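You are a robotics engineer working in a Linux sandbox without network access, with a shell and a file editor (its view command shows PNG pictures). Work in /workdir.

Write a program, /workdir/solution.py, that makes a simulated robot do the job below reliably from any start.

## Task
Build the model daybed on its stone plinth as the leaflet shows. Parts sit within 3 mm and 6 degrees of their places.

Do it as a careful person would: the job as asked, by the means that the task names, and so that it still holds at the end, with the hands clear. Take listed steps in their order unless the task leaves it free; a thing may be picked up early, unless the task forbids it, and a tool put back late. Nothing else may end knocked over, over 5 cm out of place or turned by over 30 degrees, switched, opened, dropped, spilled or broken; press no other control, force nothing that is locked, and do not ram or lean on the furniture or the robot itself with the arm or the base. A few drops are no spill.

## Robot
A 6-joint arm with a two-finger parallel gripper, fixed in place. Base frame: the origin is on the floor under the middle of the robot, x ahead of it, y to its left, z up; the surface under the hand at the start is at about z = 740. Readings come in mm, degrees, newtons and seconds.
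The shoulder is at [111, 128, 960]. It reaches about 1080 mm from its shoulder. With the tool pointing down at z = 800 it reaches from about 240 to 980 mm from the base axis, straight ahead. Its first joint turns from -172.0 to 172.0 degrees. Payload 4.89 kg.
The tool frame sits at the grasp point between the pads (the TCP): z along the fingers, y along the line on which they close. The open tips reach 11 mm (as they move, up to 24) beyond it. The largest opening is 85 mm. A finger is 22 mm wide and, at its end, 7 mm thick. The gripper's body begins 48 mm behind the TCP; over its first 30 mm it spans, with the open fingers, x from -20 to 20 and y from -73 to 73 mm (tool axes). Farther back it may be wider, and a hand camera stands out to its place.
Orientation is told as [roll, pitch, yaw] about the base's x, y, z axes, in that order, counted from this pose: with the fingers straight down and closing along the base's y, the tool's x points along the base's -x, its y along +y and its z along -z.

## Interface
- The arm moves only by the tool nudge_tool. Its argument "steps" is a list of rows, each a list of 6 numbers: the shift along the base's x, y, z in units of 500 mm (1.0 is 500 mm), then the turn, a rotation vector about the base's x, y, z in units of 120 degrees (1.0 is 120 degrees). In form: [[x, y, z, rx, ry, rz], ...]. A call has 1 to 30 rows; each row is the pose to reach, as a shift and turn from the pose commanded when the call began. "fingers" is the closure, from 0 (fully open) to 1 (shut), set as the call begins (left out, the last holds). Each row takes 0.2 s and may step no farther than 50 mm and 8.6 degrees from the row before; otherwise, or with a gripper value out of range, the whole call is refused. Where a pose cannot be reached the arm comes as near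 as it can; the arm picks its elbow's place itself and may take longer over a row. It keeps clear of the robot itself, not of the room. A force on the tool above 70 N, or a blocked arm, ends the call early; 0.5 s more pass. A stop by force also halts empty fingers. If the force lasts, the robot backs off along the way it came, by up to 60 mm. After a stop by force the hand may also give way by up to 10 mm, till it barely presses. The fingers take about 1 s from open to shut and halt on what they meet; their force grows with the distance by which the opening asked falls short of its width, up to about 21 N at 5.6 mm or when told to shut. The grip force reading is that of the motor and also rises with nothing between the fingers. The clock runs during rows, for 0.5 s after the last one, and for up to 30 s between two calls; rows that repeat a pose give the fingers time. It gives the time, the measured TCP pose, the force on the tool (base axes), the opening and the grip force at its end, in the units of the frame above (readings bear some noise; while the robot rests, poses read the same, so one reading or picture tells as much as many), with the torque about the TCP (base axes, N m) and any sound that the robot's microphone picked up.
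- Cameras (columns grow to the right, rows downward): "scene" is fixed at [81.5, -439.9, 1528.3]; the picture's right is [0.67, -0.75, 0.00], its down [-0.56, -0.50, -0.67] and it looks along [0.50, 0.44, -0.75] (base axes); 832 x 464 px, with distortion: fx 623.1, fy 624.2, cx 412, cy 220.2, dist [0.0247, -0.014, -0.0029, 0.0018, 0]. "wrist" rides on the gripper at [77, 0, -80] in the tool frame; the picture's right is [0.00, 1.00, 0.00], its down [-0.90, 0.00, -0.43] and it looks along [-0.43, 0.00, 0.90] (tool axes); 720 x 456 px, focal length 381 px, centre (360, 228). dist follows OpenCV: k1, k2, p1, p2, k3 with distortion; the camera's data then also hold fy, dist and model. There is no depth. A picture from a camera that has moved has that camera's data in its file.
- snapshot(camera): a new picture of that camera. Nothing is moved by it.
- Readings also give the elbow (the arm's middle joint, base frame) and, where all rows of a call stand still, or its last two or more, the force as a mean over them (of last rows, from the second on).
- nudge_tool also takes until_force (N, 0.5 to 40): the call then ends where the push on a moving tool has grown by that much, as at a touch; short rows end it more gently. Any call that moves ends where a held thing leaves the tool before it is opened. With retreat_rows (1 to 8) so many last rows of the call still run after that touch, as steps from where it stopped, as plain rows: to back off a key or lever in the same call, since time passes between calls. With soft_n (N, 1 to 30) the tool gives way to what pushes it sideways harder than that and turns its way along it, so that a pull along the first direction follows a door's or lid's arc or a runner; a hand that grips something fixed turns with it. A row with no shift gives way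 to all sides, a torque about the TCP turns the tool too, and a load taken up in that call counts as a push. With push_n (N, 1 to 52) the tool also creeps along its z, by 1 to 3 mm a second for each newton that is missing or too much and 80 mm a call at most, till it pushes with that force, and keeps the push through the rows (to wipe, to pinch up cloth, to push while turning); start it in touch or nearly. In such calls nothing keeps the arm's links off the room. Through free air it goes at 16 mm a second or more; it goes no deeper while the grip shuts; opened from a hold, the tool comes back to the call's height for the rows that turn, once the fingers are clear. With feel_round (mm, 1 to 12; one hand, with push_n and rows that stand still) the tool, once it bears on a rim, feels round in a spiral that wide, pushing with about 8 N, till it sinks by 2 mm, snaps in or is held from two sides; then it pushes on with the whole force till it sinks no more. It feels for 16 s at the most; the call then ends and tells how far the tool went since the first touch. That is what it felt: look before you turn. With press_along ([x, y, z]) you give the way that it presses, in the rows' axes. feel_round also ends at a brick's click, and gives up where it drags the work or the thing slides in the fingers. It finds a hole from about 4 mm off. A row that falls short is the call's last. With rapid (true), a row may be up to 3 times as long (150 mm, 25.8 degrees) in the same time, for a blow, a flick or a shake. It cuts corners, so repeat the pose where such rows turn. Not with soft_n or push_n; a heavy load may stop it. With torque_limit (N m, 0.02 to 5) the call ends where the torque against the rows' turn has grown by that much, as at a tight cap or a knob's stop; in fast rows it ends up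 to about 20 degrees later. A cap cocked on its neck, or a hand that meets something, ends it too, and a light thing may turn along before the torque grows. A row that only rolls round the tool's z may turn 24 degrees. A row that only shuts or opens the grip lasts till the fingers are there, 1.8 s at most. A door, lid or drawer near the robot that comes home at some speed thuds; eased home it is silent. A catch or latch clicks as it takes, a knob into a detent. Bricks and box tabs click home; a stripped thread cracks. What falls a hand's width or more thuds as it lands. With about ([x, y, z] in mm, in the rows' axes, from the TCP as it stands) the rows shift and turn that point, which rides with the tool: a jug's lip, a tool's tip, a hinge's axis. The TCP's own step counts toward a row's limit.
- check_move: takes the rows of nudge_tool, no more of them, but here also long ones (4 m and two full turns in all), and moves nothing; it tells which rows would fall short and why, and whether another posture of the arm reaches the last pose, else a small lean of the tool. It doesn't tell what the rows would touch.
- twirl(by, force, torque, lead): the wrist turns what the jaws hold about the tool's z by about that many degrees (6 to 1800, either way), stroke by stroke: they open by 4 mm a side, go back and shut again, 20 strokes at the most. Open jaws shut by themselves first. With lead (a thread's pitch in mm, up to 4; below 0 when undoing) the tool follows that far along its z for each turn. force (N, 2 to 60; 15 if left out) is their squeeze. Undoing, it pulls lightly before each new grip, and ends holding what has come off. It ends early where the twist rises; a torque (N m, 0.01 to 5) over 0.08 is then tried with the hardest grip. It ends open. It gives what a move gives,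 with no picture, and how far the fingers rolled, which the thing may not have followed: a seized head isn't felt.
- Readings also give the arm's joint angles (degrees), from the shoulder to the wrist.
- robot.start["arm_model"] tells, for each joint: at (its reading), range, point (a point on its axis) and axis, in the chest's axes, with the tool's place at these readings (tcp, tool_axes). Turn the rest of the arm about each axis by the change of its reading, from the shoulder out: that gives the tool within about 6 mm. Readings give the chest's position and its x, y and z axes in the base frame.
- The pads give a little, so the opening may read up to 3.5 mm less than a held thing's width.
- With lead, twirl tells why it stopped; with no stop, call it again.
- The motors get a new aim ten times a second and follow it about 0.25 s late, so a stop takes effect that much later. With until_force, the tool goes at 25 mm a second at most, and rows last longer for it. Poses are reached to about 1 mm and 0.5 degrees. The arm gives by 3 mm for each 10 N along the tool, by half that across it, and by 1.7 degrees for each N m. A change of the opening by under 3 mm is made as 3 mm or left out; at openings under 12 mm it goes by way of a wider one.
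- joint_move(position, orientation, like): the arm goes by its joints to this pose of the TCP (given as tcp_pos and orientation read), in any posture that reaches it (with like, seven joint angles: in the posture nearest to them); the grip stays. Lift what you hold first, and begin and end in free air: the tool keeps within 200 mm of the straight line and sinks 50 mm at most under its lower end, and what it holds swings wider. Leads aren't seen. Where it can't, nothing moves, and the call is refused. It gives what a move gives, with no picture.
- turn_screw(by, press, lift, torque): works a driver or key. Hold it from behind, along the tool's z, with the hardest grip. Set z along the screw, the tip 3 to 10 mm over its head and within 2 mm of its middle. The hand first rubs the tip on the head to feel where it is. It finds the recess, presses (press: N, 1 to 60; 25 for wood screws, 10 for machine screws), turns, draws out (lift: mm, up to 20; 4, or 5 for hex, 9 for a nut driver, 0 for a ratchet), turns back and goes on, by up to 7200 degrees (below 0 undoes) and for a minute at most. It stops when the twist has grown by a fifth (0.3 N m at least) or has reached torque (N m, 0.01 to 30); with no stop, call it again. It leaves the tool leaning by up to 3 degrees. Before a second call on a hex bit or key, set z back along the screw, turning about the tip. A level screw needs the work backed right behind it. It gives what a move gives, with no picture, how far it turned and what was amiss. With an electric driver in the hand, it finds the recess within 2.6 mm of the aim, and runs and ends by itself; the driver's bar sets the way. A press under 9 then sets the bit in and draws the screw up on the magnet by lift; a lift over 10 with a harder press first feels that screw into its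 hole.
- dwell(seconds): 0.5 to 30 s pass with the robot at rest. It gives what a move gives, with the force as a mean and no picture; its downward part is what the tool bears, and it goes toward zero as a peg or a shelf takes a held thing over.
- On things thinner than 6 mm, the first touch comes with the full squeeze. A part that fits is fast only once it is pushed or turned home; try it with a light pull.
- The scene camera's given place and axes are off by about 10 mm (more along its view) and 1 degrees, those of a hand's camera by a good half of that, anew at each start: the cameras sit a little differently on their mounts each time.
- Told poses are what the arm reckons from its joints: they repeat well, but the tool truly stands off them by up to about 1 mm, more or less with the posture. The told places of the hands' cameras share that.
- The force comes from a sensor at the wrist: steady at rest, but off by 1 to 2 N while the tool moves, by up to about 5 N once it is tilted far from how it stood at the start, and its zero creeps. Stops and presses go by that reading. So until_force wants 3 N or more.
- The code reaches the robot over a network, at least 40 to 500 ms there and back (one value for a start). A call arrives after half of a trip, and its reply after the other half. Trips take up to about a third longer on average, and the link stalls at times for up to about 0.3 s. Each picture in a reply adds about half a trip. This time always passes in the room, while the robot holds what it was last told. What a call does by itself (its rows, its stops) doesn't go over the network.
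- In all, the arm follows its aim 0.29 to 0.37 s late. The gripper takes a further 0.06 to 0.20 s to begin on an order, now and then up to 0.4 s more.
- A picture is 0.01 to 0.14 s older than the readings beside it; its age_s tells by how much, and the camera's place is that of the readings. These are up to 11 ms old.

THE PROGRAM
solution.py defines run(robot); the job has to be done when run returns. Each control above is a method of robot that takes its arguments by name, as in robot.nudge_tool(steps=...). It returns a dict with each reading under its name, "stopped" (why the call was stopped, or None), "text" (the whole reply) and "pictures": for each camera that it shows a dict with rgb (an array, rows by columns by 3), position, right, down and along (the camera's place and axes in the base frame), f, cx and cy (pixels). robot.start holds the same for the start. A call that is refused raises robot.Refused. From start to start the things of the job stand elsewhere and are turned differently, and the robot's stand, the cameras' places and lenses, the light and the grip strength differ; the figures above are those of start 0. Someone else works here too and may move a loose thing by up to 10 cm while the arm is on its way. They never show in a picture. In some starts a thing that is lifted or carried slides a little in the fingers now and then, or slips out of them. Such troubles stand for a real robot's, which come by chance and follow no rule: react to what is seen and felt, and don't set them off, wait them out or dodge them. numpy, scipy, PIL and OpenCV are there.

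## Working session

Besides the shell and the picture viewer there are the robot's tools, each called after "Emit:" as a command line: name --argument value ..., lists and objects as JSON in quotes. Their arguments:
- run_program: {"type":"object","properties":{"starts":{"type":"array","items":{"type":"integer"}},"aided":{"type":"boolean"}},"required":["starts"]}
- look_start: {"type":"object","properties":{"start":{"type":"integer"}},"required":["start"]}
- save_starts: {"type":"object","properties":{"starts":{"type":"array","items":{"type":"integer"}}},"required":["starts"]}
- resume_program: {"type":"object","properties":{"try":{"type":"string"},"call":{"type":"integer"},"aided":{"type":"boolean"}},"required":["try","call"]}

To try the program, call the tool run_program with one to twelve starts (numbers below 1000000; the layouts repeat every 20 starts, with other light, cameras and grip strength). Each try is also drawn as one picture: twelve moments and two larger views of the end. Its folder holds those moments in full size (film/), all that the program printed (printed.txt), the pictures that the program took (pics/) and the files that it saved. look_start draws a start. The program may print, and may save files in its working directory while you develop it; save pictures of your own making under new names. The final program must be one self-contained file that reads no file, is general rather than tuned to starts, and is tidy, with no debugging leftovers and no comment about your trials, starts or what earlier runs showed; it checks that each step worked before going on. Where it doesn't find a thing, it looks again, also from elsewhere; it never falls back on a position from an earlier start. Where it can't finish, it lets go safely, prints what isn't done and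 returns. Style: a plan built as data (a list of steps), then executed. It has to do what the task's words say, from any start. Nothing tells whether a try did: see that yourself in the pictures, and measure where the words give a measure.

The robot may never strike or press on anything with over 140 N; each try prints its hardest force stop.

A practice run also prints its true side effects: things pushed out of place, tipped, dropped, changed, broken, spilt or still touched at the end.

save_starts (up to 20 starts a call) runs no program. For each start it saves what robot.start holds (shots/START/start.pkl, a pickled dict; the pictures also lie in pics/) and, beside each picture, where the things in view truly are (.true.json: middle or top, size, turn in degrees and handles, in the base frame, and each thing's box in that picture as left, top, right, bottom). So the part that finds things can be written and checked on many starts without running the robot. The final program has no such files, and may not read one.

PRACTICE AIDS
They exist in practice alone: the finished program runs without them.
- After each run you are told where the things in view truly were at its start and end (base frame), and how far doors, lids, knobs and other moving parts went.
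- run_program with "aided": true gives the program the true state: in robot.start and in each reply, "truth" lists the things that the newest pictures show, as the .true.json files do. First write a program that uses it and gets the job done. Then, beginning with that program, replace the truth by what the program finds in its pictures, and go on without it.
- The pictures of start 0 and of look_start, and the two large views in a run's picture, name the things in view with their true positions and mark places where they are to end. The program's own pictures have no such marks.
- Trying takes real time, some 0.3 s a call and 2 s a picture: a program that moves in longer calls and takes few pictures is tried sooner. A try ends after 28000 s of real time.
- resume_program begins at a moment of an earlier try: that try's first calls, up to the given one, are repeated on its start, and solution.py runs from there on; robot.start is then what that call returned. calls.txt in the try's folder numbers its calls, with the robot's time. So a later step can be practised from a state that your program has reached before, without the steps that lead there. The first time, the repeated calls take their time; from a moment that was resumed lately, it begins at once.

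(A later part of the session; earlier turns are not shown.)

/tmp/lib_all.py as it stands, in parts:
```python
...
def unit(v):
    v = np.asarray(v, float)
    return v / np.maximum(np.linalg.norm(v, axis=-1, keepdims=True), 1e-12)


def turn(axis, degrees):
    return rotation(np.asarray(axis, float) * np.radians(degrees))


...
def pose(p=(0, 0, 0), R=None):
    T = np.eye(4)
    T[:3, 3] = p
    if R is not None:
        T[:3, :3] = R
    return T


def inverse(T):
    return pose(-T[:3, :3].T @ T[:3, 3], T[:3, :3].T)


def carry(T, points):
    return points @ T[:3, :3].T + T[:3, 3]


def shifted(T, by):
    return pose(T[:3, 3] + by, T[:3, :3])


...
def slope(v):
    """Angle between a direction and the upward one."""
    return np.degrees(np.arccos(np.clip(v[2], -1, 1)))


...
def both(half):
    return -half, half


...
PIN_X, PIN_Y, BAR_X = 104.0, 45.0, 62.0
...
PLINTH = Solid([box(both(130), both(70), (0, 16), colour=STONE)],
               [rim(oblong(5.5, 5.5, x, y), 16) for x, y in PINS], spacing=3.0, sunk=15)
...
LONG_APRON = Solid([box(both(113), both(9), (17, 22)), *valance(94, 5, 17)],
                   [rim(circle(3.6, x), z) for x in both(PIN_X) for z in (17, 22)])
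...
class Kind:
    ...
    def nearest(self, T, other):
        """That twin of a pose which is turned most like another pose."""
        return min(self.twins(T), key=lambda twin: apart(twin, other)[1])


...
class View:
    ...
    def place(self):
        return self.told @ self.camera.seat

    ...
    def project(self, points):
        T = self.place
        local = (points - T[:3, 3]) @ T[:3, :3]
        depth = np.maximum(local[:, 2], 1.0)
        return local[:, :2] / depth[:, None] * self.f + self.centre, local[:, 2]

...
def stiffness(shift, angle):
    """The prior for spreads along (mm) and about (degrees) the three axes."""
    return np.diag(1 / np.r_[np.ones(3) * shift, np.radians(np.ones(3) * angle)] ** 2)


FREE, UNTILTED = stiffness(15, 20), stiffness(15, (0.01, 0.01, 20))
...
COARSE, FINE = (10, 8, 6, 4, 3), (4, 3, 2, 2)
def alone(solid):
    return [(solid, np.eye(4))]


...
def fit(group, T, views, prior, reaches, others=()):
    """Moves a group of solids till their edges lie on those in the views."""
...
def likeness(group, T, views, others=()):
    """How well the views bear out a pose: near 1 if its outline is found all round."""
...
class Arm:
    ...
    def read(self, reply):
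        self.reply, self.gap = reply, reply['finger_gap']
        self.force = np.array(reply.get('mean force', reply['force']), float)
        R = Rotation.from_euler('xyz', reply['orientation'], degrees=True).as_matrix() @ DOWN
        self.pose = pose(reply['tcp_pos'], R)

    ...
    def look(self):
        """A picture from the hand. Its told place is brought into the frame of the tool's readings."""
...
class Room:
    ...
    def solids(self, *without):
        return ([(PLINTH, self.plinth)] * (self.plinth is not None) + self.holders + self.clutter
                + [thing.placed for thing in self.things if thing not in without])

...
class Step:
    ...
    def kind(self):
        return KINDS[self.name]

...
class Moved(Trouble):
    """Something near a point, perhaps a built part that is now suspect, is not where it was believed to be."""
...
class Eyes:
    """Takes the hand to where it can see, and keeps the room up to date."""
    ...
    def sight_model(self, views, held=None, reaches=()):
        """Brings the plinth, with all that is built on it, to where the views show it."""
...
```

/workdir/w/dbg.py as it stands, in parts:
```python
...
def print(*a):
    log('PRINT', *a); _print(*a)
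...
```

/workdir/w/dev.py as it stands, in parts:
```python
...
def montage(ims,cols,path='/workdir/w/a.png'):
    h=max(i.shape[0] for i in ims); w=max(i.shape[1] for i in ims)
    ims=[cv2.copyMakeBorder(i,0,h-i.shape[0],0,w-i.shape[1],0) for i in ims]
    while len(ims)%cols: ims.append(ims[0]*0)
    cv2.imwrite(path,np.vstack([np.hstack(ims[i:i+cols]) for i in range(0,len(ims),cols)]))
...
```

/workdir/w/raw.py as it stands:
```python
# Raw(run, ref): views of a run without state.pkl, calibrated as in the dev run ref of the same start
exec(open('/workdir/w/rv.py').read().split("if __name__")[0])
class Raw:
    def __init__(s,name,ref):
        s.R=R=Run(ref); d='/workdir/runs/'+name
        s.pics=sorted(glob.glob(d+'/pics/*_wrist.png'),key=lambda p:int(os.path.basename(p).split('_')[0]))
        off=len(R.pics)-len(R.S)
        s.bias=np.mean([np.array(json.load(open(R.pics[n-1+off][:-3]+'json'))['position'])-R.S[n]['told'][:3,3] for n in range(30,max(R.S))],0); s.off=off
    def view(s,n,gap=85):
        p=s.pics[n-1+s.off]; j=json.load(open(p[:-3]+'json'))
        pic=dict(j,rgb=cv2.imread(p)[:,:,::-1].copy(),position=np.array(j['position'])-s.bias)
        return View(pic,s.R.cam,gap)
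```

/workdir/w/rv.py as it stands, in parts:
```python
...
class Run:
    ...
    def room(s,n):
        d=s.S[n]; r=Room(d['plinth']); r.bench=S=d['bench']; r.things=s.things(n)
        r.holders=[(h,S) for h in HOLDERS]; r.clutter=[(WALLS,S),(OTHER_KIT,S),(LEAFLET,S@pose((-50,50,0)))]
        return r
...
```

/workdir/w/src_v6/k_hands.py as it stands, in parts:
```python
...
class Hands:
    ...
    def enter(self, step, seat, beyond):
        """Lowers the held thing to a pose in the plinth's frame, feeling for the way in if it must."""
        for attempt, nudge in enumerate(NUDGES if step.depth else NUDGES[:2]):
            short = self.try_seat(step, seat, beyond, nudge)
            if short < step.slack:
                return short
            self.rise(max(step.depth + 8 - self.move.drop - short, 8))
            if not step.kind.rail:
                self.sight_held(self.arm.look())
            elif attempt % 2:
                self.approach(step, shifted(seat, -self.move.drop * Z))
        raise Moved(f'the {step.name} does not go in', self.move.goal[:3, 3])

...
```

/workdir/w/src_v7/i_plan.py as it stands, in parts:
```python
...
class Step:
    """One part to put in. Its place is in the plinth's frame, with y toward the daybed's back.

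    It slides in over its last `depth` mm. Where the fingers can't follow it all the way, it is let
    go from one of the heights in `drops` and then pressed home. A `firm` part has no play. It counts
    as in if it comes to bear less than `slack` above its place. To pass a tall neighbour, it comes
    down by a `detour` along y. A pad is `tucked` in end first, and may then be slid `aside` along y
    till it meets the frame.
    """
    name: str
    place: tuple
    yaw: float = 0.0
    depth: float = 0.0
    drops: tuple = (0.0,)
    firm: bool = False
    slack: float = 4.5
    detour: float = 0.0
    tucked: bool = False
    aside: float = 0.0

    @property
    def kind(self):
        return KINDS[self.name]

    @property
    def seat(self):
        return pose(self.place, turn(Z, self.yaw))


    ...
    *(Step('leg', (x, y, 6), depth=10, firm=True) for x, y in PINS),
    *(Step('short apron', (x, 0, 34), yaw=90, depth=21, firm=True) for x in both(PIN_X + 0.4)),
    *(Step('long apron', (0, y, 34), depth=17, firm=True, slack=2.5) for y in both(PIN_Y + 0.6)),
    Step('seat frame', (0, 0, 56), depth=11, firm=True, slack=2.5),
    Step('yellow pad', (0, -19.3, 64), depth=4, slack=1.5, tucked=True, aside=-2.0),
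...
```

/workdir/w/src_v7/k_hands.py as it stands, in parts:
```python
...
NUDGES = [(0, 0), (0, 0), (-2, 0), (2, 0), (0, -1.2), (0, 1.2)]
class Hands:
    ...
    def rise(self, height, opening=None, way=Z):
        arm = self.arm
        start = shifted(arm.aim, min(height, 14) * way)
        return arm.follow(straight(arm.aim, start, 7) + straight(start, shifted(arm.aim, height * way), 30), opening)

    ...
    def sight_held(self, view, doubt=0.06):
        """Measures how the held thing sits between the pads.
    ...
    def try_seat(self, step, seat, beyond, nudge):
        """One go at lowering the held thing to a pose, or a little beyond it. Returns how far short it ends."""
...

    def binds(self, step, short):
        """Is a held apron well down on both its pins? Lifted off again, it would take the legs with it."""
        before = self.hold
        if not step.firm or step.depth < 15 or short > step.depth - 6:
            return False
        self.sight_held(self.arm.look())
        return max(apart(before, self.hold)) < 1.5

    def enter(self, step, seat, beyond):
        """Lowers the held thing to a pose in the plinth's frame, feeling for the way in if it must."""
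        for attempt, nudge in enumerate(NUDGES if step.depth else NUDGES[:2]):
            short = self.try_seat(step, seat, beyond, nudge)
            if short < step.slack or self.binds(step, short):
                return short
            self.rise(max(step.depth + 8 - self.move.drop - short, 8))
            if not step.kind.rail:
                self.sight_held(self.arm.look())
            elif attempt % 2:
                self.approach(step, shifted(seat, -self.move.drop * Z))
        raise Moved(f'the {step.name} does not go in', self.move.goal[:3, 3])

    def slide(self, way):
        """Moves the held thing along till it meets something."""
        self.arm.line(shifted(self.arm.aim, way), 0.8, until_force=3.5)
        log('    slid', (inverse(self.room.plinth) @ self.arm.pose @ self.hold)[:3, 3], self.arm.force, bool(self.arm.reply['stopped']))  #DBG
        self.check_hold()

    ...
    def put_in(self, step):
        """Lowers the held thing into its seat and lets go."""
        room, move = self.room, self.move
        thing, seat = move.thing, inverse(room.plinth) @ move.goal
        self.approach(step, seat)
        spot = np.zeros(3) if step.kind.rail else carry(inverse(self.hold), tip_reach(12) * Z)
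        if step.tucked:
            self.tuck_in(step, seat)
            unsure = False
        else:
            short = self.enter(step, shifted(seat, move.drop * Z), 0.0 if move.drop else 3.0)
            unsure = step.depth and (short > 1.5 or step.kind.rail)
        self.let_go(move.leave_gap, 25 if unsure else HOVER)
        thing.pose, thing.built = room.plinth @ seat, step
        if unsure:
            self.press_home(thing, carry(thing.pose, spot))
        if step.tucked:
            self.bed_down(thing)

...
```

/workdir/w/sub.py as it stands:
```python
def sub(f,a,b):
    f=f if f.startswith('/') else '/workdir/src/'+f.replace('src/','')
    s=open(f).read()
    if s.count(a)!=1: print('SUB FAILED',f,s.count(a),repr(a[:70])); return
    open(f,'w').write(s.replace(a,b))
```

View /workdir/w/a.png

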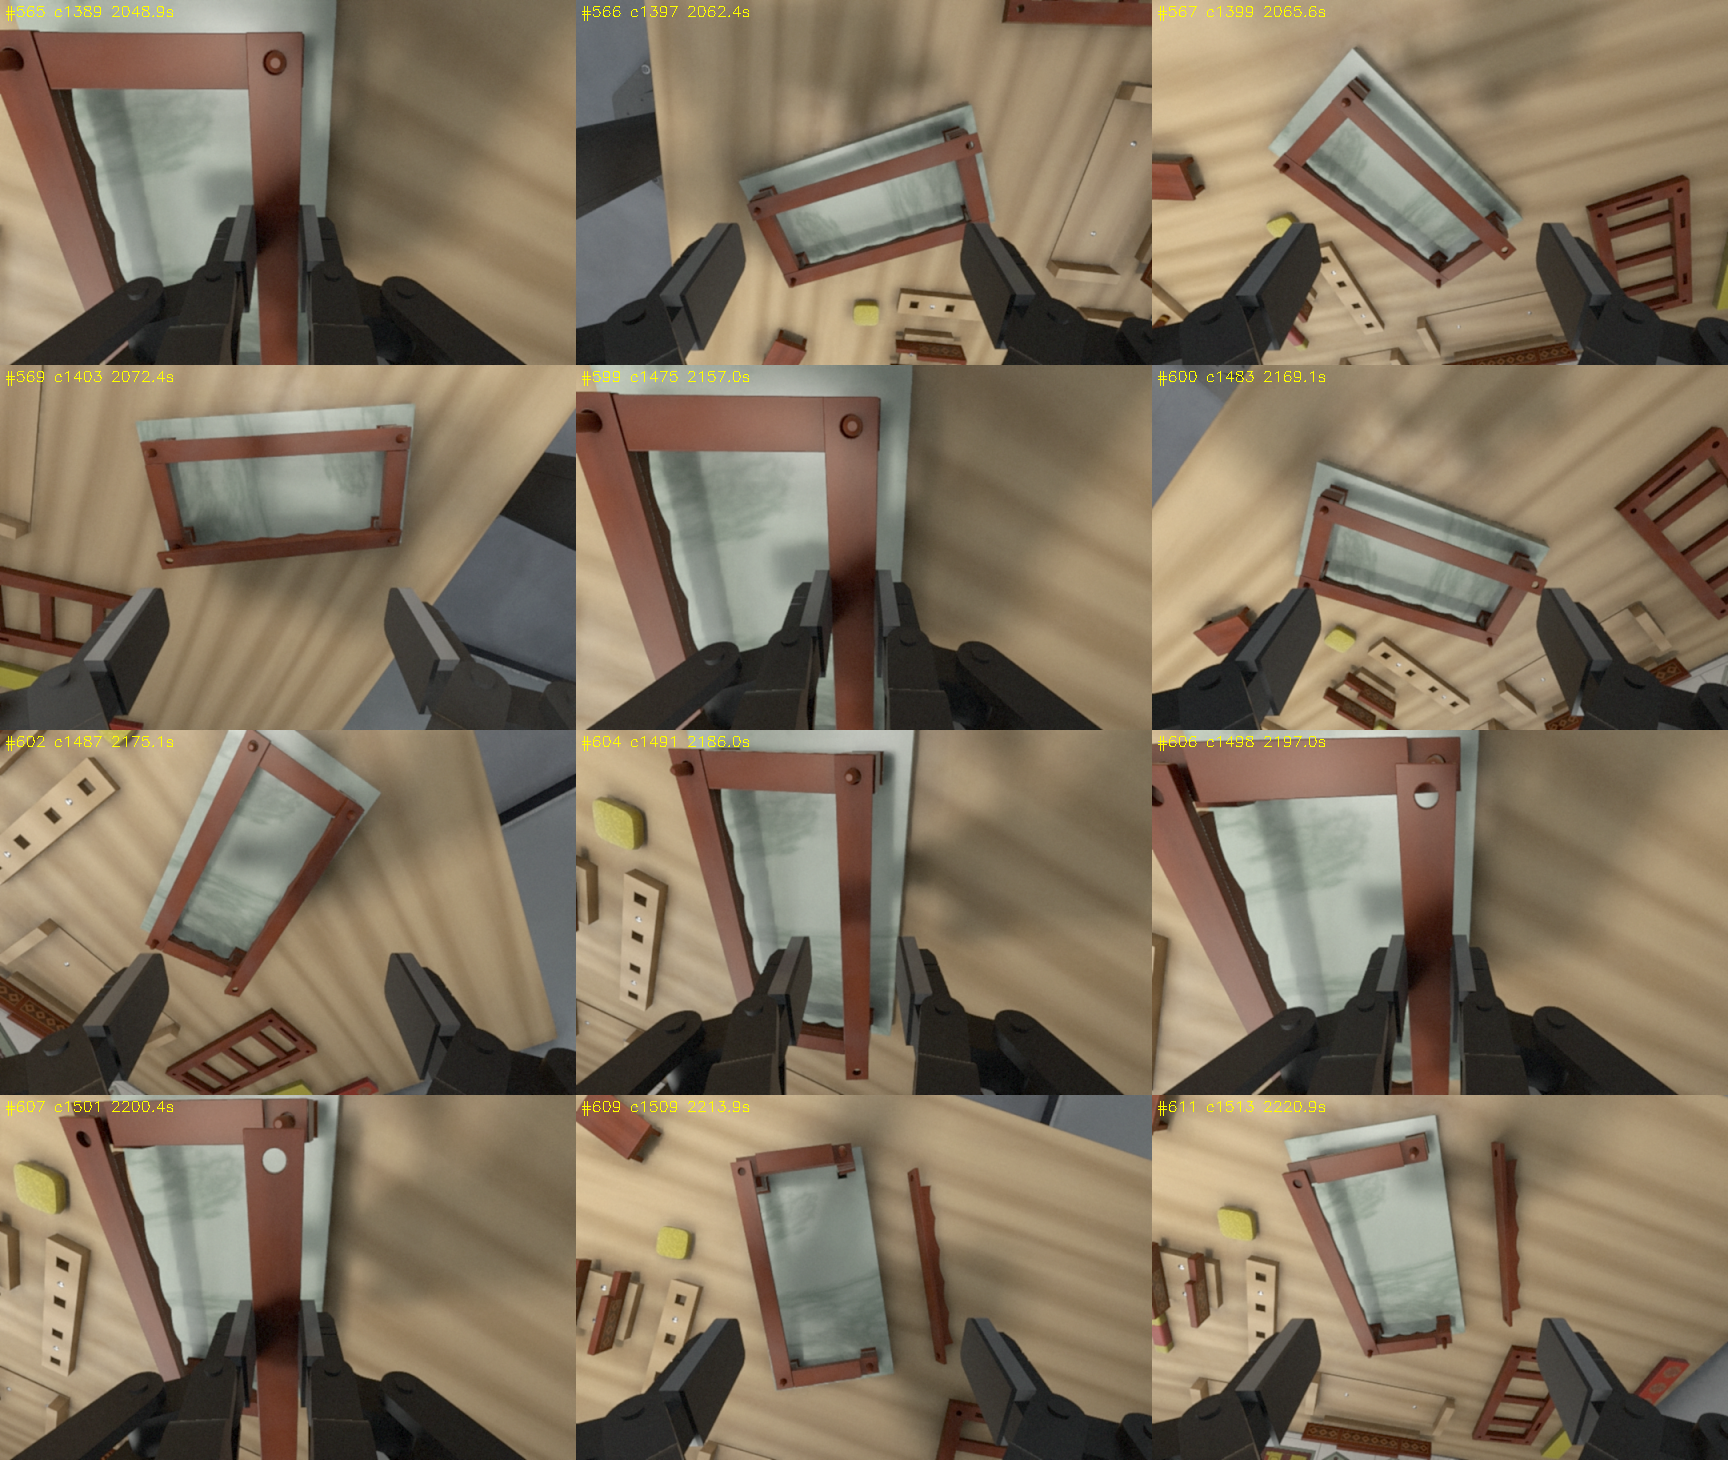

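```bash
cd /workdir; cat > w/t66.py <<'P'
exec(open('/workdir/w/raw.py').read())
def log(*a): pass
W=Raw('057_start201','058_start201'); R=W.R; room=R.room(80)
e=Eyes.__new__(Eyes); e.room=room; e.arm=None; e.faintest=.2
ims=[]
for sel in ((566,567,568,569),(600,601,602,603)):
    views=[W.view(n) for n in sel]
    e.sight_model(views); P=room.plinth; others=[(PLINTH,P)]+[t.placed for t in room.things if t.built]
    best=[]
    for h in (8,13,17,22):
        T0=P@pose((-104,45.3,51))@pose(R=turn(Y,-np.degrees(h/208)))@pose((104,0,-17))
        T=fit(alone(LONG_APRON),T0,views,FREE,FINE+(2,2),others); best.append((likeness(alone(LONG_APRON),T,views,others),T))
    s,T=max(best,key=lambda p:p[0])
    print(round(s,2),*carry(inverse(P)@T,np.array([[-104,0,17],[104,0,17],[94,0,0]])))
    for t in room.things:
        if t.built and t.built.place[0]>100:
            seat=t.kind.nearest(P@t.built.seat,t.pose); o=room.solids(t)+[(LONG_APRON,T)]
            U=fit(alone(t.kind.solid),seat,views,stiffness(2,2),FINE+(2,2),o)
            pts=np.array([[0,0,8],[0,0,60]]) if t.kind.name=='leg' else np.array([[-45,0,17],[45,0,17]])
            print('  ',t.kind.name,*carry(inverse(P)@U,pts),round(likeness(alone(t.kind.solid),U,views,o),2))
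    for v in views:
        c=v.project(carry(P,np.array([[98,45,55.]])))[0][0].astype(int)
        im=np.pad(gam(v.rgb[:,:,::-1],.55),((50,50),(50,50),(0,0)))[c[1]:c[1]+100,c[0]:c[0]+100]
        ims.append(cv2.resize(im,None,fx=4,fy=4,interpolation=cv2.INTER_CUBIC))
montage(ims,4)
P
python3 w/t66.py
```

```text
0.88 [-103.22   43.63   54.85] [104.27  47.39  68.99] [95.48 44.18 51.63]
   short apron [104.39 -46.19  51.92] [102.87  43.79  51.11] 0.81
   leg [104.34 -45.25  14.74] [103.4  -44.96  66.73] 0.72
   leg [103.67  44.51  14.76] [102.89  44.63  66.75] 0.72
0.85 [-103.17   43.46   54.45] [104.27  48.01  68.91] [95.53 44.76 51.53]
   short apron [104.61 -45.93  50.92] [103.21  44.06  51.44] 0.82
   leg [103.99 -46.91  13.23] [104.77 -45.9   65.21] 0.58
   leg [103.81  44.43  15.  ] [103.88  44.11  67.  ] 0.71
```

View /workdir/w/a.png

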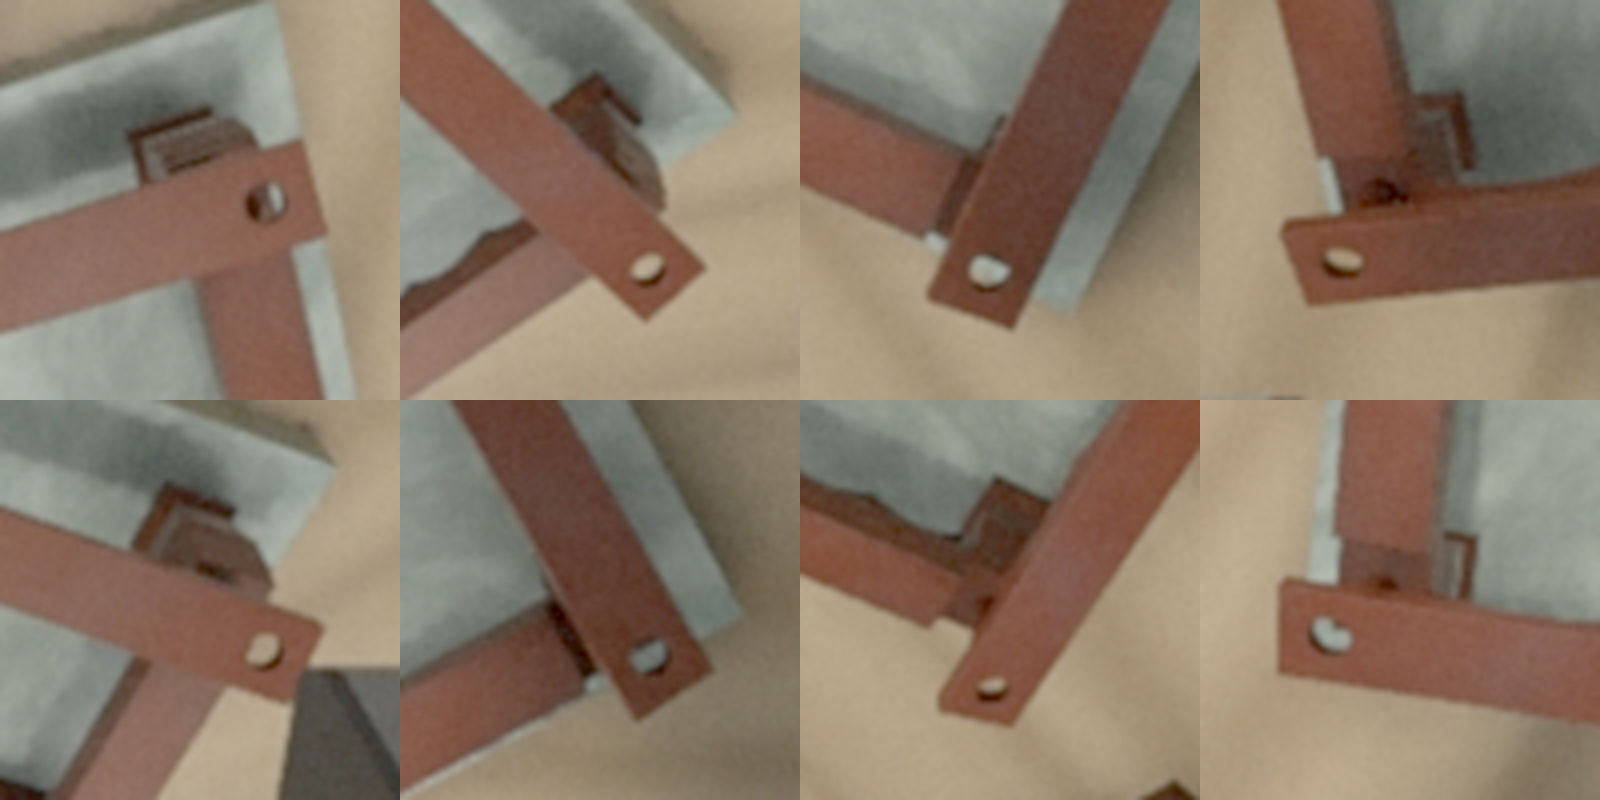

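```bash
cd /workdir; ls shots | head -3; python3 -c "
import json,glob
f=sorted(glob.glob('shots/0/pics/*wrist*.true.json')+glob.glob('shots/0/*wrist*.true.json'))[0]; print(open(f).read()[:500])"; sed -n '/STEP long apron (0 45/,$p' runs/048_start178/log.txt | grep -v '!stopped\|model\|miss' | head -50 | cut -c1-170; cat w/chaos.py | head -50
```

```text
0
1
10
{"time_s": 0.0, "things": [{"name": "stone plinth", "centre": [574.0, 81.0, 748.0], "size": [260.0, 140.0, 16.0], "yaw": -91.0, "tilt": 0, "foot_top_z": [740.0, 756.0], "box": [393, 0, 680, 132]}, {"name": "model leg", "centre": [697.0, -79.0, 770.0], "size": [18.0, 18.0, 61.0], "yaw": 59.0, "tilt": 0, "foot_top_z": [740.0, 801.0], "box": [357, 166, 380, 196]}, {"name": "model leg", "centre": [596.0, -344.0, 770.0], "size": [18.0, 18.0, 61.0], "yaw": -73.0, "tilt": 0, "foot_top_z": [740.0, 801.0
 295.8 #071 STEP long apron (0 45.60 34) from [ 626. -581.  754.] cost 1.5 w18 tip[40, 0, 15] tilt 20/0 gaps 36/30 drop 0.0
 299.6 #072     confirm [0.05 0.21 0.07] 0.11 0.74
 304.0 #072     took short 0.06 error [0.07 0.26 0.13] gap 18.40 force [ 0.91 -1.19  0.93]
 305.5 #073     held [ 0.37  0.04 -0.42  0.    0.37  0.09] 0.70 0.84 0.84
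 310.1 #074     held [-0.    0.    0.38  0.    0.07 -0.  ] 0.89 0.91 0.90
 311.9 #075     held [-0.   -0.    0.29 -0.    0.1  -0.  ] 0.87 0.88 0.88
 313.5 #076     held [-0.   -0.    0.31 -0.    0.12 -0.  ] 0.90 0.90 0.90
 315.1 #077     held [-0.   -0.    0.31 -0.    0.13 -0.  ] 0.89 0.90 0.90
 316.7 #078     held [-0.    0.    0.32  0.    0.1   0.  ] 0.88 0.89 0.89
 320.4 #078     in short 7.73 force [0.2 0.7 0.9] at [ 0.38 -0.66  7.86 -0.09 -0.26 -0.03]
 321.7 #079     held [0.37 0.   1.9  0.   0.31 0.16] 0.68 0.87 0.87
 323.0 #080     held [-0. -0.  0. -0. -0.  0.] 0.87 0.87 0.87
 324.6 #081     held [-0.   -0.   -0.05 -0.   -0.05 -0.  ] 0.83 0.83 0.85
 326.2 #082     held [-0.   -0.01 -0.07 -0.   -0.04 -0.01] 0.83 0.83 0.83
 327.8 #083     held [-0.   -0.   -0.04 -0.   -0.26 -0.  ] 0.82 0.82 0.85
 331.2 #083     in short 14.43 force [ 0.  -0.3  0.4] at [ 0.14 -0.59 14.63 -0.25 -0.12  0.17]
 332.4 #084     held [-0.45 -0.23 -0.21 -0.02 -1.05  0.07] 0.62 0.78 0.78
 334.1 #085     held [-0.   -0.   -0.07 -0.   -0.07  0.  ] 0.79 0.79 0.78
 335.8 #086     held [-0.   -0.   -0.08 -0.   -0.09  0.  ] 0.78 0.78 0.77
 337.4 #087     held [ 0.   -0.   -0.05 -0.    0.01  0.  ] 0.79 0.79 0.78
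 339.0 #088     held [ 0.   -0.   -0.05 -0.    0.07  0.  ] 0.79 0.78 0.78
 343.8 #088     in short 8.16 force [-0.6  0.7  1.1] at [ 1.83 -1.89  8.4  -0.21 -0.34 -0.26]
 345.1 #089     held [-0.    0.    2.86  0.   -3.45  0.  ] 0.36 0.75 0.77
 346.4 #090     held [ 0.   -0.    0.2   0.   -0.09 -0.  ] 0.74 0.73 0.73
 348.0 #091     held [ 0.   -0.    0.13 -0.   -0.11 -0.  ] 0.71 0.71 0.71
 351.1 #091     in short 11.11 force [0.6 0.4 2.1] at [-1.02  2.52 10.85 -0.17  0.12  0.2 ]
 352.4 #092     held [ 0.2  -0.18 -0.82  0.   -1.48 -0.13] 0.54 0.70 0.70
 354.2 #093     held [-0.    0.   -0.09  0.    0.19  0.  ] 0.70 0.69 0.74
 356.2 #094     held [-0.   -0.   -0.07 -0.    0.57 -0.  ] 0.70 0.70 0.72
 357.8 #095     held [-0.   -0.    0.   -0.    0.77 -0.  ] 0.72 0.72 0.75
 361.0 #095     in short 10.66 force [0.3 0.5 1.5] at [ 1.88  0.34 10.44 -0.03  0.08  0.36]
 362.3 #096     held [ 0.   -0.01  0.2  -0.   -1.02 -0.  ] 0.67 0.67 0.74
 364.0 #097     held [ 0.   -0.01  0.13 -0.   -0.86 -0.  ] 0.69 0.70 0.73
 365.7 #098     held [ 0.   -0.01  0.09 -0.   -0.59 -0.  ] 0.73 0.72 0.74
 368.9 #098     in short 10.45 force [0.3 0.4 2. ] at [-0.43 -0.33 10.63 -0.61 -0.31  0.35]
 370.2 #099     held [ 0.   -0.01  0.27 -0.   -0.9  -0.  ] 0.71 0.72 0.73
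 370.2 #099 PRINT Trying again: the long apron does not go in
 375.8 #100     held [-0.    0.01  0.16 -0.   -0.63  0.  ] 0.71 0.71 0.73
 379.6 #100     set down [0.61 0.13 1.45] [ 0.7 -0.9  1.2]
 395.0 #104   check long apron [ 626.23 -579.77  756.04] [-4.73  6.26 -1.59 17.12 10.34  0.53] 0.74
 395.0 #104   check backrest [ 662.54 -618.31  764.5 ] [ 0.23  1.18 -1.47 -0.   -0.   -0.18] 0.82
 395.0 #104   check cushion [ 464.19 -585.26  745.6 ] [ 0.04  0.97 -0.01 -0.   -0.   -0.93] 0.68
 411.3 #108   check seat frame [ 684.15 -320.35  746.  ] [ 0.07 -0.38 -0.38  0.    0.   -0.09] 0.96
 411.3 #108 STEP long apron (0 45.60 34) from [ 623. -577.  756.] cost 0.5 w18 tip[40, 0, 11] tilt 0/0 gaps 36/30 drop 0.0
 419.8 #109     confirm [-0.14  0.17 -0.05] 0.05 0.78
 424.4 #109     took short 0.26 error [0.43 0.01 0.46] gap 18.00 force [0.46 0.03 0.17]
 425.8 #110     held [-0.28  0.25  1.4   0.03  0.08  0.15] 0.60 0.96 0.96
 430.4 #111     held [-0.   -0.01 -0.39 -0.    0.19 -0.  ] 0.92 0.93 0.95
 432.2 #112     held [ 0.   -0.01 -0.44 -0.    0.04  0.  ] 0.94 0.93 0.91
 434.1 #113     held [ 0.   -0.01 -0.44 -0.   -0.01  0.  ] 0.91 0.90 0.89

CHAOS = globals().get('CHAOS', {})
_approach = Hands.approach
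_rng = np.random.default_rng(globals().get('SEED', 0))
def _chaos(self, step, seat):
    todo = CHAOS.get(step.name)
    if todo:
        where, todo[:] = todo[0], todo[1:]
        room, thing, arm = self.room, self.move.thing, self.arm
        goal = room.plinth @ seat
        for _i in range(60):
            if where == 'lift':
                arm.line(stepped(arm.aim, np.r_[_rng.normal(size=2) * 5, _rng.uniform(-10, 15), np.radians(_rng.normal(size=3) * (2, 2, 4))])); T = arm.pose @ self.hold; break
            if where == 'model':
                p = carry(room.plinth, np.array([_rng.uniform(-100, 100), _rng.uniform(-55, 55), 0]))
            else:
                t = _rng.uniform(0.2, 0.7); p = (1 - t) * arm.pose[:3, 3] + t * goal[:3, 3] + _rng.uniform(-40, 40, 3)
                if PLINTH_SPACE.distance(carry(inverse(room.plinth), np.array([[p[0], p[1], 800]])))[0] < 50 and _i < 30: continue
            T = pose((p[0], p[1], goal[2, 3]), turn(Z, _rng.uniform(-35, 35)) @ goal[:3, :3])
            clear = -room.close_up(T[:3, 3], thing).headroom([T], thing.kind.solid.skin(3.0), 16)[0]
            T = shifted(T, max(clear + _rng.uniform(18, 35), 24) * Z)
            try:
                self.carry_to(T); break
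            except Trouble:
                if not self.move: raise
        log('  CHAOS', step.name, where, carry(T, thing.kind.solid.middle), carry(inverse(room.plinth), T[:3, 3]))
        rows = [[0.0] * 6] * 4
        arm.read(arm.robot.nudge_tool(steps=rows, fingers=1 - (self.move.grip.width + 8) / 85.3))
        arm.follow([arm.aim] * 2, 0)
        self.check_hold()
    _approach(self, step, seat)
Hands.approach = _chaos
```

```bash
cd /workdir; python3 - <<'P'
exec(open('w/sub.py').read())
sub('i_plan.py','''    till it meets the frame.
    """''','''    till it meets the frame. A part is `spread` along x once it is in, to make room for a `snug` one,
    which just fits between two such.
    """''')
sub('i_plan.py','''    aside: float = 0.0
''','''    aside: float = 0.0
    spread: float = 0.0
    snug: bool = False
''')
sub('i_plan.py','''    *(Step('short apron', (x, 0, 34), yaw=90, depth=21, firm=True) for x in both(PIN_X + 0.4)),
    *(Step('long apron', (0, y, 34), depth=17, firm=True, slack=2.5) for y in both(PIN_Y + 0.6)),
''','''    *(Step('short apron', (s * (PIN_X + 0.4), 0, 34), yaw=90, depth=21, firm=True, spread=2.2 * s) for s in (-1, 1)),
    *(Step('long apron', (0, y, 34), depth=17, firm=True, slack=2.5, snug=True) for y in both(PIN_Y + 0.6)),
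''')
s=open('src/k_hands.py').read()
a=s.index('    def binds(self'); b=s.index('    def enter(self')
s=s[:a]+s[b:]
open('src/k_hands.py','w').write(s)
sub('k_hands.py','if short < step.slack or self.binds(step, short):','if short < step.slack:')
sub('k_hands.py','''    def slide(self, way):
''','''    def fit_between(self, step, seat):
        """Lowers the held apron between its neighbours. Returns how far short it ends.

        If one end catches on an edge it tips, and is next tried nearer to its other end; if it stops on a
        shoulder, farther outward. Half way down and level, it only binds: let go, it centres itself.
        """
        along = outward = 0.0
        for _ in NUDGES:
            aim = shifted(seat @ pose(along * X), outward * unit(seat[:3, 3] * Y))
            short = self.try_seat(step, aim, 3.0, (0, 0))
            if short < step.slack:
                return short
            self.sight_held(self.arm.look())
            tipped = 90 - slope(self.move.thing.pose[:3, 0])
            log('    tipped', tipped, along, outward)  #DBG
            if abs(tipped) > 1.5:
                along = np.clip(along - np.copysign(0.8, tipped), -1.6, 1.6)
            elif 6 < short < 9.5:
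                return short
            outward = 0.5 * (short < 6)
            self.rise(max(step.depth + 8 - short, 8))
        raise Moved(f'the {step.name} does not go in', self.move.goal[:3, 3])

    def slide(self, way):
''')
sub('k_hands.py','''            short = self.enter(step, shifted(seat, move.drop * Z), 0.0 if move.drop else 3.0)
            unsure = step.depth and (short > 1.5 or step.kind.rail)
''','''            short = (self.fit_between(step, seat) if step.snug
                     else self.enter(step, shifted(seat, move.drop * Z), 0.0 if move.drop else 3.0))
            unsure = step.depth and (short > 1.5 or step.kind.rail)
        if step.spread:
            self.slide(step.spread * room.plinth[:3, 0] + Z)
''')
P
python3 w/res.py 058_start201 78 "STOP=8"; sed -n '/STEP long apron (0 45/,$p' runs/048_start170/log.txt | grep 'in short' -A1 | grep -v '^--\|!stopped' | head -30 | cut -c1-150
```

```text
058_start201 call 200 t 379.8
 586.1 #123     in short 7.64 force [-0.5 -0.7  0.1] at [ 0.33 -0.05  7.88 -0.   -0.34  0.06]
 587.5 #124     held [0.01 0.02 0.5  0.   0.2  0.01] 0.73 0.75 0.78
 598.2 #128     in short 16.78 force [0.1 0.1 1.9] at [ 0.29 -0.58 16.84 -0.19 -0.08 -0.21]
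 599.5 #129     held [-0.    0.01 -1.14  0.    3.93  0.01] 0.25 0.65 0.68
 674.8 #143     in short 16.41 force [-0.5  0.6  2. ] at [ 0.75 -0.37 16.54  0.08 -0.2  -0.13]
 676.2 #144     held [-0.    0.02 -0.2   0.    5.59  0.01] 0.16 0.72 0.74
 689.1 #148     in short 16.33 force [-0.2  0.2  2. ] at [ 0.79 -0.11 16.64 -0.23 -0.39  0.17]
 690.5 #149     held [ 0.   -0.01 -0.28 -0.    6.54 -0.  ] 0.15 0.82 0.89
 773.7 #166     in short 7.71 force [-0.7  0.9  1.7] at [0.94 0.4  7.49 0.1  0.09 0.42]
 775.0 #167     held [-0.    0.01  0.1   0.    1.55  0.  ] 0.63 0.71 0.71
 788.4 #171     in short 12.91 force [-0.5  0.6  2.1] at [-0.4   0.52 12.54  0.12  0.54  0.02]
 789.8 #172     held [-0.35 -0.14  2.3  -0.02 -1.11  0.51] 0.40 0.71 0.71
 795.7 #173     in short 10.92 force [-1.1  0.6  1.6] at [ 1.5  -0.96 11.17 -0.3  -0.35 -0.13]
 797.1 #174     held [-0.   -0.01 -0.17 -0.   -0.21 -0.  ] 0.72 0.71 0.73
 812.7 #178     in short 5.61 force [0.4 0.4 1.9] at [-1.21  0.38  5.35 -0.19  0.04  0.08]
 814.1 #179     held [ 0.01 -0.01 -2.47 -0.    1.54 -0.01] 0.44 0.68 0.72
 828.0 #183     in short 9.88 force [-0.6  0.1  1.3] at [ 1.23  1.27 10.07 -0.29 -0.31 -0.09]
 829.4 #184     held [ 0.    0.    0.73  0.    0.52 -0.  ] 0.69 0.69 0.73
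 838.2 #186     in short 8.77 force [-0.8  0.9  1.9] at [ 0.93 -0.85  8.44  0.31  0.07 -0.14]
 839.6 #187     held [ 0.   -0.03  0.4  -0.    1.36 -0.01] 0.58 0.66 0.71
 932.6 #204     in short 12.42 force [-0.4  0.7  1.8] at [-0.2  -0.3  12.44 -0.03 -0.37 -0.2 ]
 934.0 #205     held [-0.    0.01  0.99  0.   -1.05  0.  ] 0.58 0.67 0.70
 947.7 #209     in short 5.84 force [-0.4  0.9  1.4] at [ 1.59 -0.34  5.57 -0.11  0.17  0.25]
 949.1 #210     held [ 0.01  0.   -2.49  0.    0.43  0.  ] 0.51 0.73 0.73
 963.1 #214     in short 12.92 force [-0.9  0.2  2.1] at [ 1.38 -0.2  12.58  0.2   0.49 -0.35]
 964.5 #215     held [ 0.   -0.01 -0.3  -0.   -4.86 -0.  ] 0.47 0.72 0.71
 976.4 #219     in short 10.65 force [-0.4  0.3  1.4] at [-1.73 -0.13 10.84 -0.04 -0.55  0.12]
 977.8 #220     held [-0.01 -0.01 -1.06 -0.   -1.78  0.  ] 0.65 0.70 0.74
 983.7 #221     in short 6.09 force [-0.1  0.3  1.9] at [ 0.4   1.28  4.56 -0.03  1.97  0.01]
 985.1 #222     held [-0.    0.01 -1.02  0.    0.15  0.01] 0.69 0.72 0.72
```

Emit:
resume_program --try "057_start201" --call 205

```text
start 201: the program ran to its end; ended at 460 s after 36 calls; force stops 0; side effects: none; picture: runs/059_start201/film.png
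truly, at the start (base frame, mm): stone plinth middle [596.0, 139.0, 748.0], turned 26.0 degrees; model leg middle [559.0, 306.0, 770.0], turned -171.0 degrees; model leg middle [860.0, -20.0, 770.0], turned 58.0 degrees; model leg middle [696.0, -210.0, 770.0], turned -64.0 degrees; model leg middle [678.0, -153.0, 770.0], turned -178.0 degrees; short apron middle [916.0, -129.0, 756.0], turned -125.0 degrees; long apron middle [850.0, 183.0, 756.0], turned -90.0 degrees; short apron middle [1035.0, -145.0, 751.0], turned -68.0 degrees; long apron middle [900.0, 183.0, 756.0], turned -90.0 degrees; seat frame middle [805.0, 405.0, 746.0], turned 6.0 degrees; yellow model pad middle [847.0, 529.0, 746.0], turned 0.0 degrees; red model pad middle [745.0, 594.0, 746.0], turned 6.0 degrees; model backrest middle [955.0, 183.0, 764.0], turned -90.0 degrees; model armrest middle [705.0, -66.0, 760.0], turned 0.0 degrees; model armrest middle [705.0, -112.0, 760.0], turned 0.0 degrees; model bolster middle [934.0, -210.0, 747.0], turned -88.0 degrees
truly, at the end (base frame, mm): stone plinth middle [596.0, 139.0, 748.0], turned 26.0 degrees; model leg middle [709.0, 144.0, 776.0], turned -64.0 degrees; model leg middle [522.0, 53.0, 776.0], turned 116.0 degrees; model leg middle [482.0, 134.0, 776.0], turned 115.0 degrees; model leg middle [669.0, 225.0, 776.0], turned -64.0 degrees; short apron middle [503.0, 93.0, 785.0], turned 116.0 degrees; long apron middle [576.0, 180.0, 785.0], turned 26.0 degrees; short apron middle [690.0, 184.0, 785.0], turned -64.0 degrees; long apron middle [615.0, 98.0, 785.0], turned 26.0 degrees; seat frame middle [805.0, 405.0, 746.0], turned 6.0 degrees; yellow model pad middle [847.0, 529.0, 746.0], turned 0.0 degrees; red model pad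 middle [745.0, 594.0, 746.0], turned 6.0 degrees; model backrest middle [955.0, 183.0, 764.0], turned -90.0 degrees; model armrest middle [705.0, -66.0, 760.0], turned 0.0 degrees; model armrest middle [705.0, -112.0, 760.0], turned 0.0 degrees; model bolster middle [934.0, -210.0, 747.0], turned -88.0 degrees
Trying again: the long apron is not where it was
```

```bash
cd /workdir && grep -n -E "in short|tipped|slid|not where" runs/059_start201/log.txt | head -40; tail -30 runs/059_start201/log.txt; wc -l src/*.py
```

```text
3: 393.4 #001 PRINT Trying again: the long apron is not where it was
21: 436.3 #010     in short -0.12 force [-0.7  0.4  6.1] at [-0.    0.07 -1.64 -0.38  0.08  0.16]
 386.3 #000 STEP long apron (0 45.60 34) from [900. 183. 756.] cost 0.5 w18 tip[40, 0, 11] tilt 0/0 gaps 36/30 drop 0.0
 393.4 #001     confirm [0.19 1.01 0.02] 0.82 0.01
 393.4 #001 PRINT Trying again: the long apron is not where it was
 406.4 #005   check long apron [899.74 183.07 756.  ] [ 2.09  0.96 -5.02  0.    0.   -0.63] -0.07
 406.4 #005   check backrest [955.17 183.07 764.5 ] [ 0.11 -0.06 -1.44 -0.   -0.    0.02] 0.89
 406.4 #005   found long apron [849.87 183.16 756.  ] 90 tilt 0 0.74
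 406.4 #005   missing []
 406.4 #005 STEP long apron (0 45.60 34) from [850. 183. 756.] cost 0.5 w18 tip[40, 0, 15] tilt 0/0 gaps 36/30 drop 0.0
 416.1 #006     confirm [ 0.39 -0.2  -0.09] 0.04 0.80
 421.1 #006     took short 0.10 error [-0.04  0.07  0.3 ] gap 18.00 force [-0.15  0.14  0.86]
 422.7 #007     held [-0.01  0.02  1.67  0.    0.59  0.  ] 0.92 0.98 0.98
 429.0 #008     held [ 0.01  0.02 -0.08  0.    0.19  0.  ] 0.94 0.94 0.92
 429.0 #008     model [ 1.16  0.31 -0.13] 0.23 0.79
 429.0 #008     miss [1.2  0.96 0.29]
 431.3 #009     held [-0.38  0.12 -0.4   0.01  0.24 -0.01] 0.84 0.95 0.95
 431.3 #009     model [-0.01 -0.07 -0.05] 0.12 0.72
 431.3 #009     miss [0.2  0.73 1.29]
 433.4 #010     held [ 0.01  0.   -0.07  0.   -0.18  0.  ] 0.94 0.95 0.95
 433.4 #010     model [ 0.11  0.09 -0.05] 0.10 0.75
 433.4 #010     miss [0.19 0.58 0.49]
 436.3 #010     in short -0.12 force [-0.7  0.4  6.1] at [-0.    0.07 -1.64 -0.38  0.08  0.16]
 439.6 #011     model [-0.01  0.06 -0.14] 0.14 0.80
 439.6 #011     inspect [-0.46 -0.28 -0.25  0.21 -0.3   0.01] 0.92 0.94
 455.1 #015     model [-0.45  0.22 -0.22] 0.12 0.80
 455.1 #015   check armrest [704.99 -66.03 760.  ] [ 0.54 -1.37 -2.55  0.    0.   -0.39] 0.87
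 455.1 #015   check cushion [612.54 -27.96 745.6 ] [ 0.13  0.01  0.22 -0.    0.    0.02] 0.61
 455.1 #015   missing []
 460.0 #015 END
    99 src/a_head.py
   139 src/b_solid.py
   206 src/c_parts.py
   334 src/d_vision.py
   151 src/e_arm.py
   419 src/f_find.py
   148 src/g_room.py
   243 src/h_grip.py
    61 src/i_plan.py
   259 src/j_eyes.py
   351 src/k_hands.py
   193 src/l_job.py
  2603 total
```

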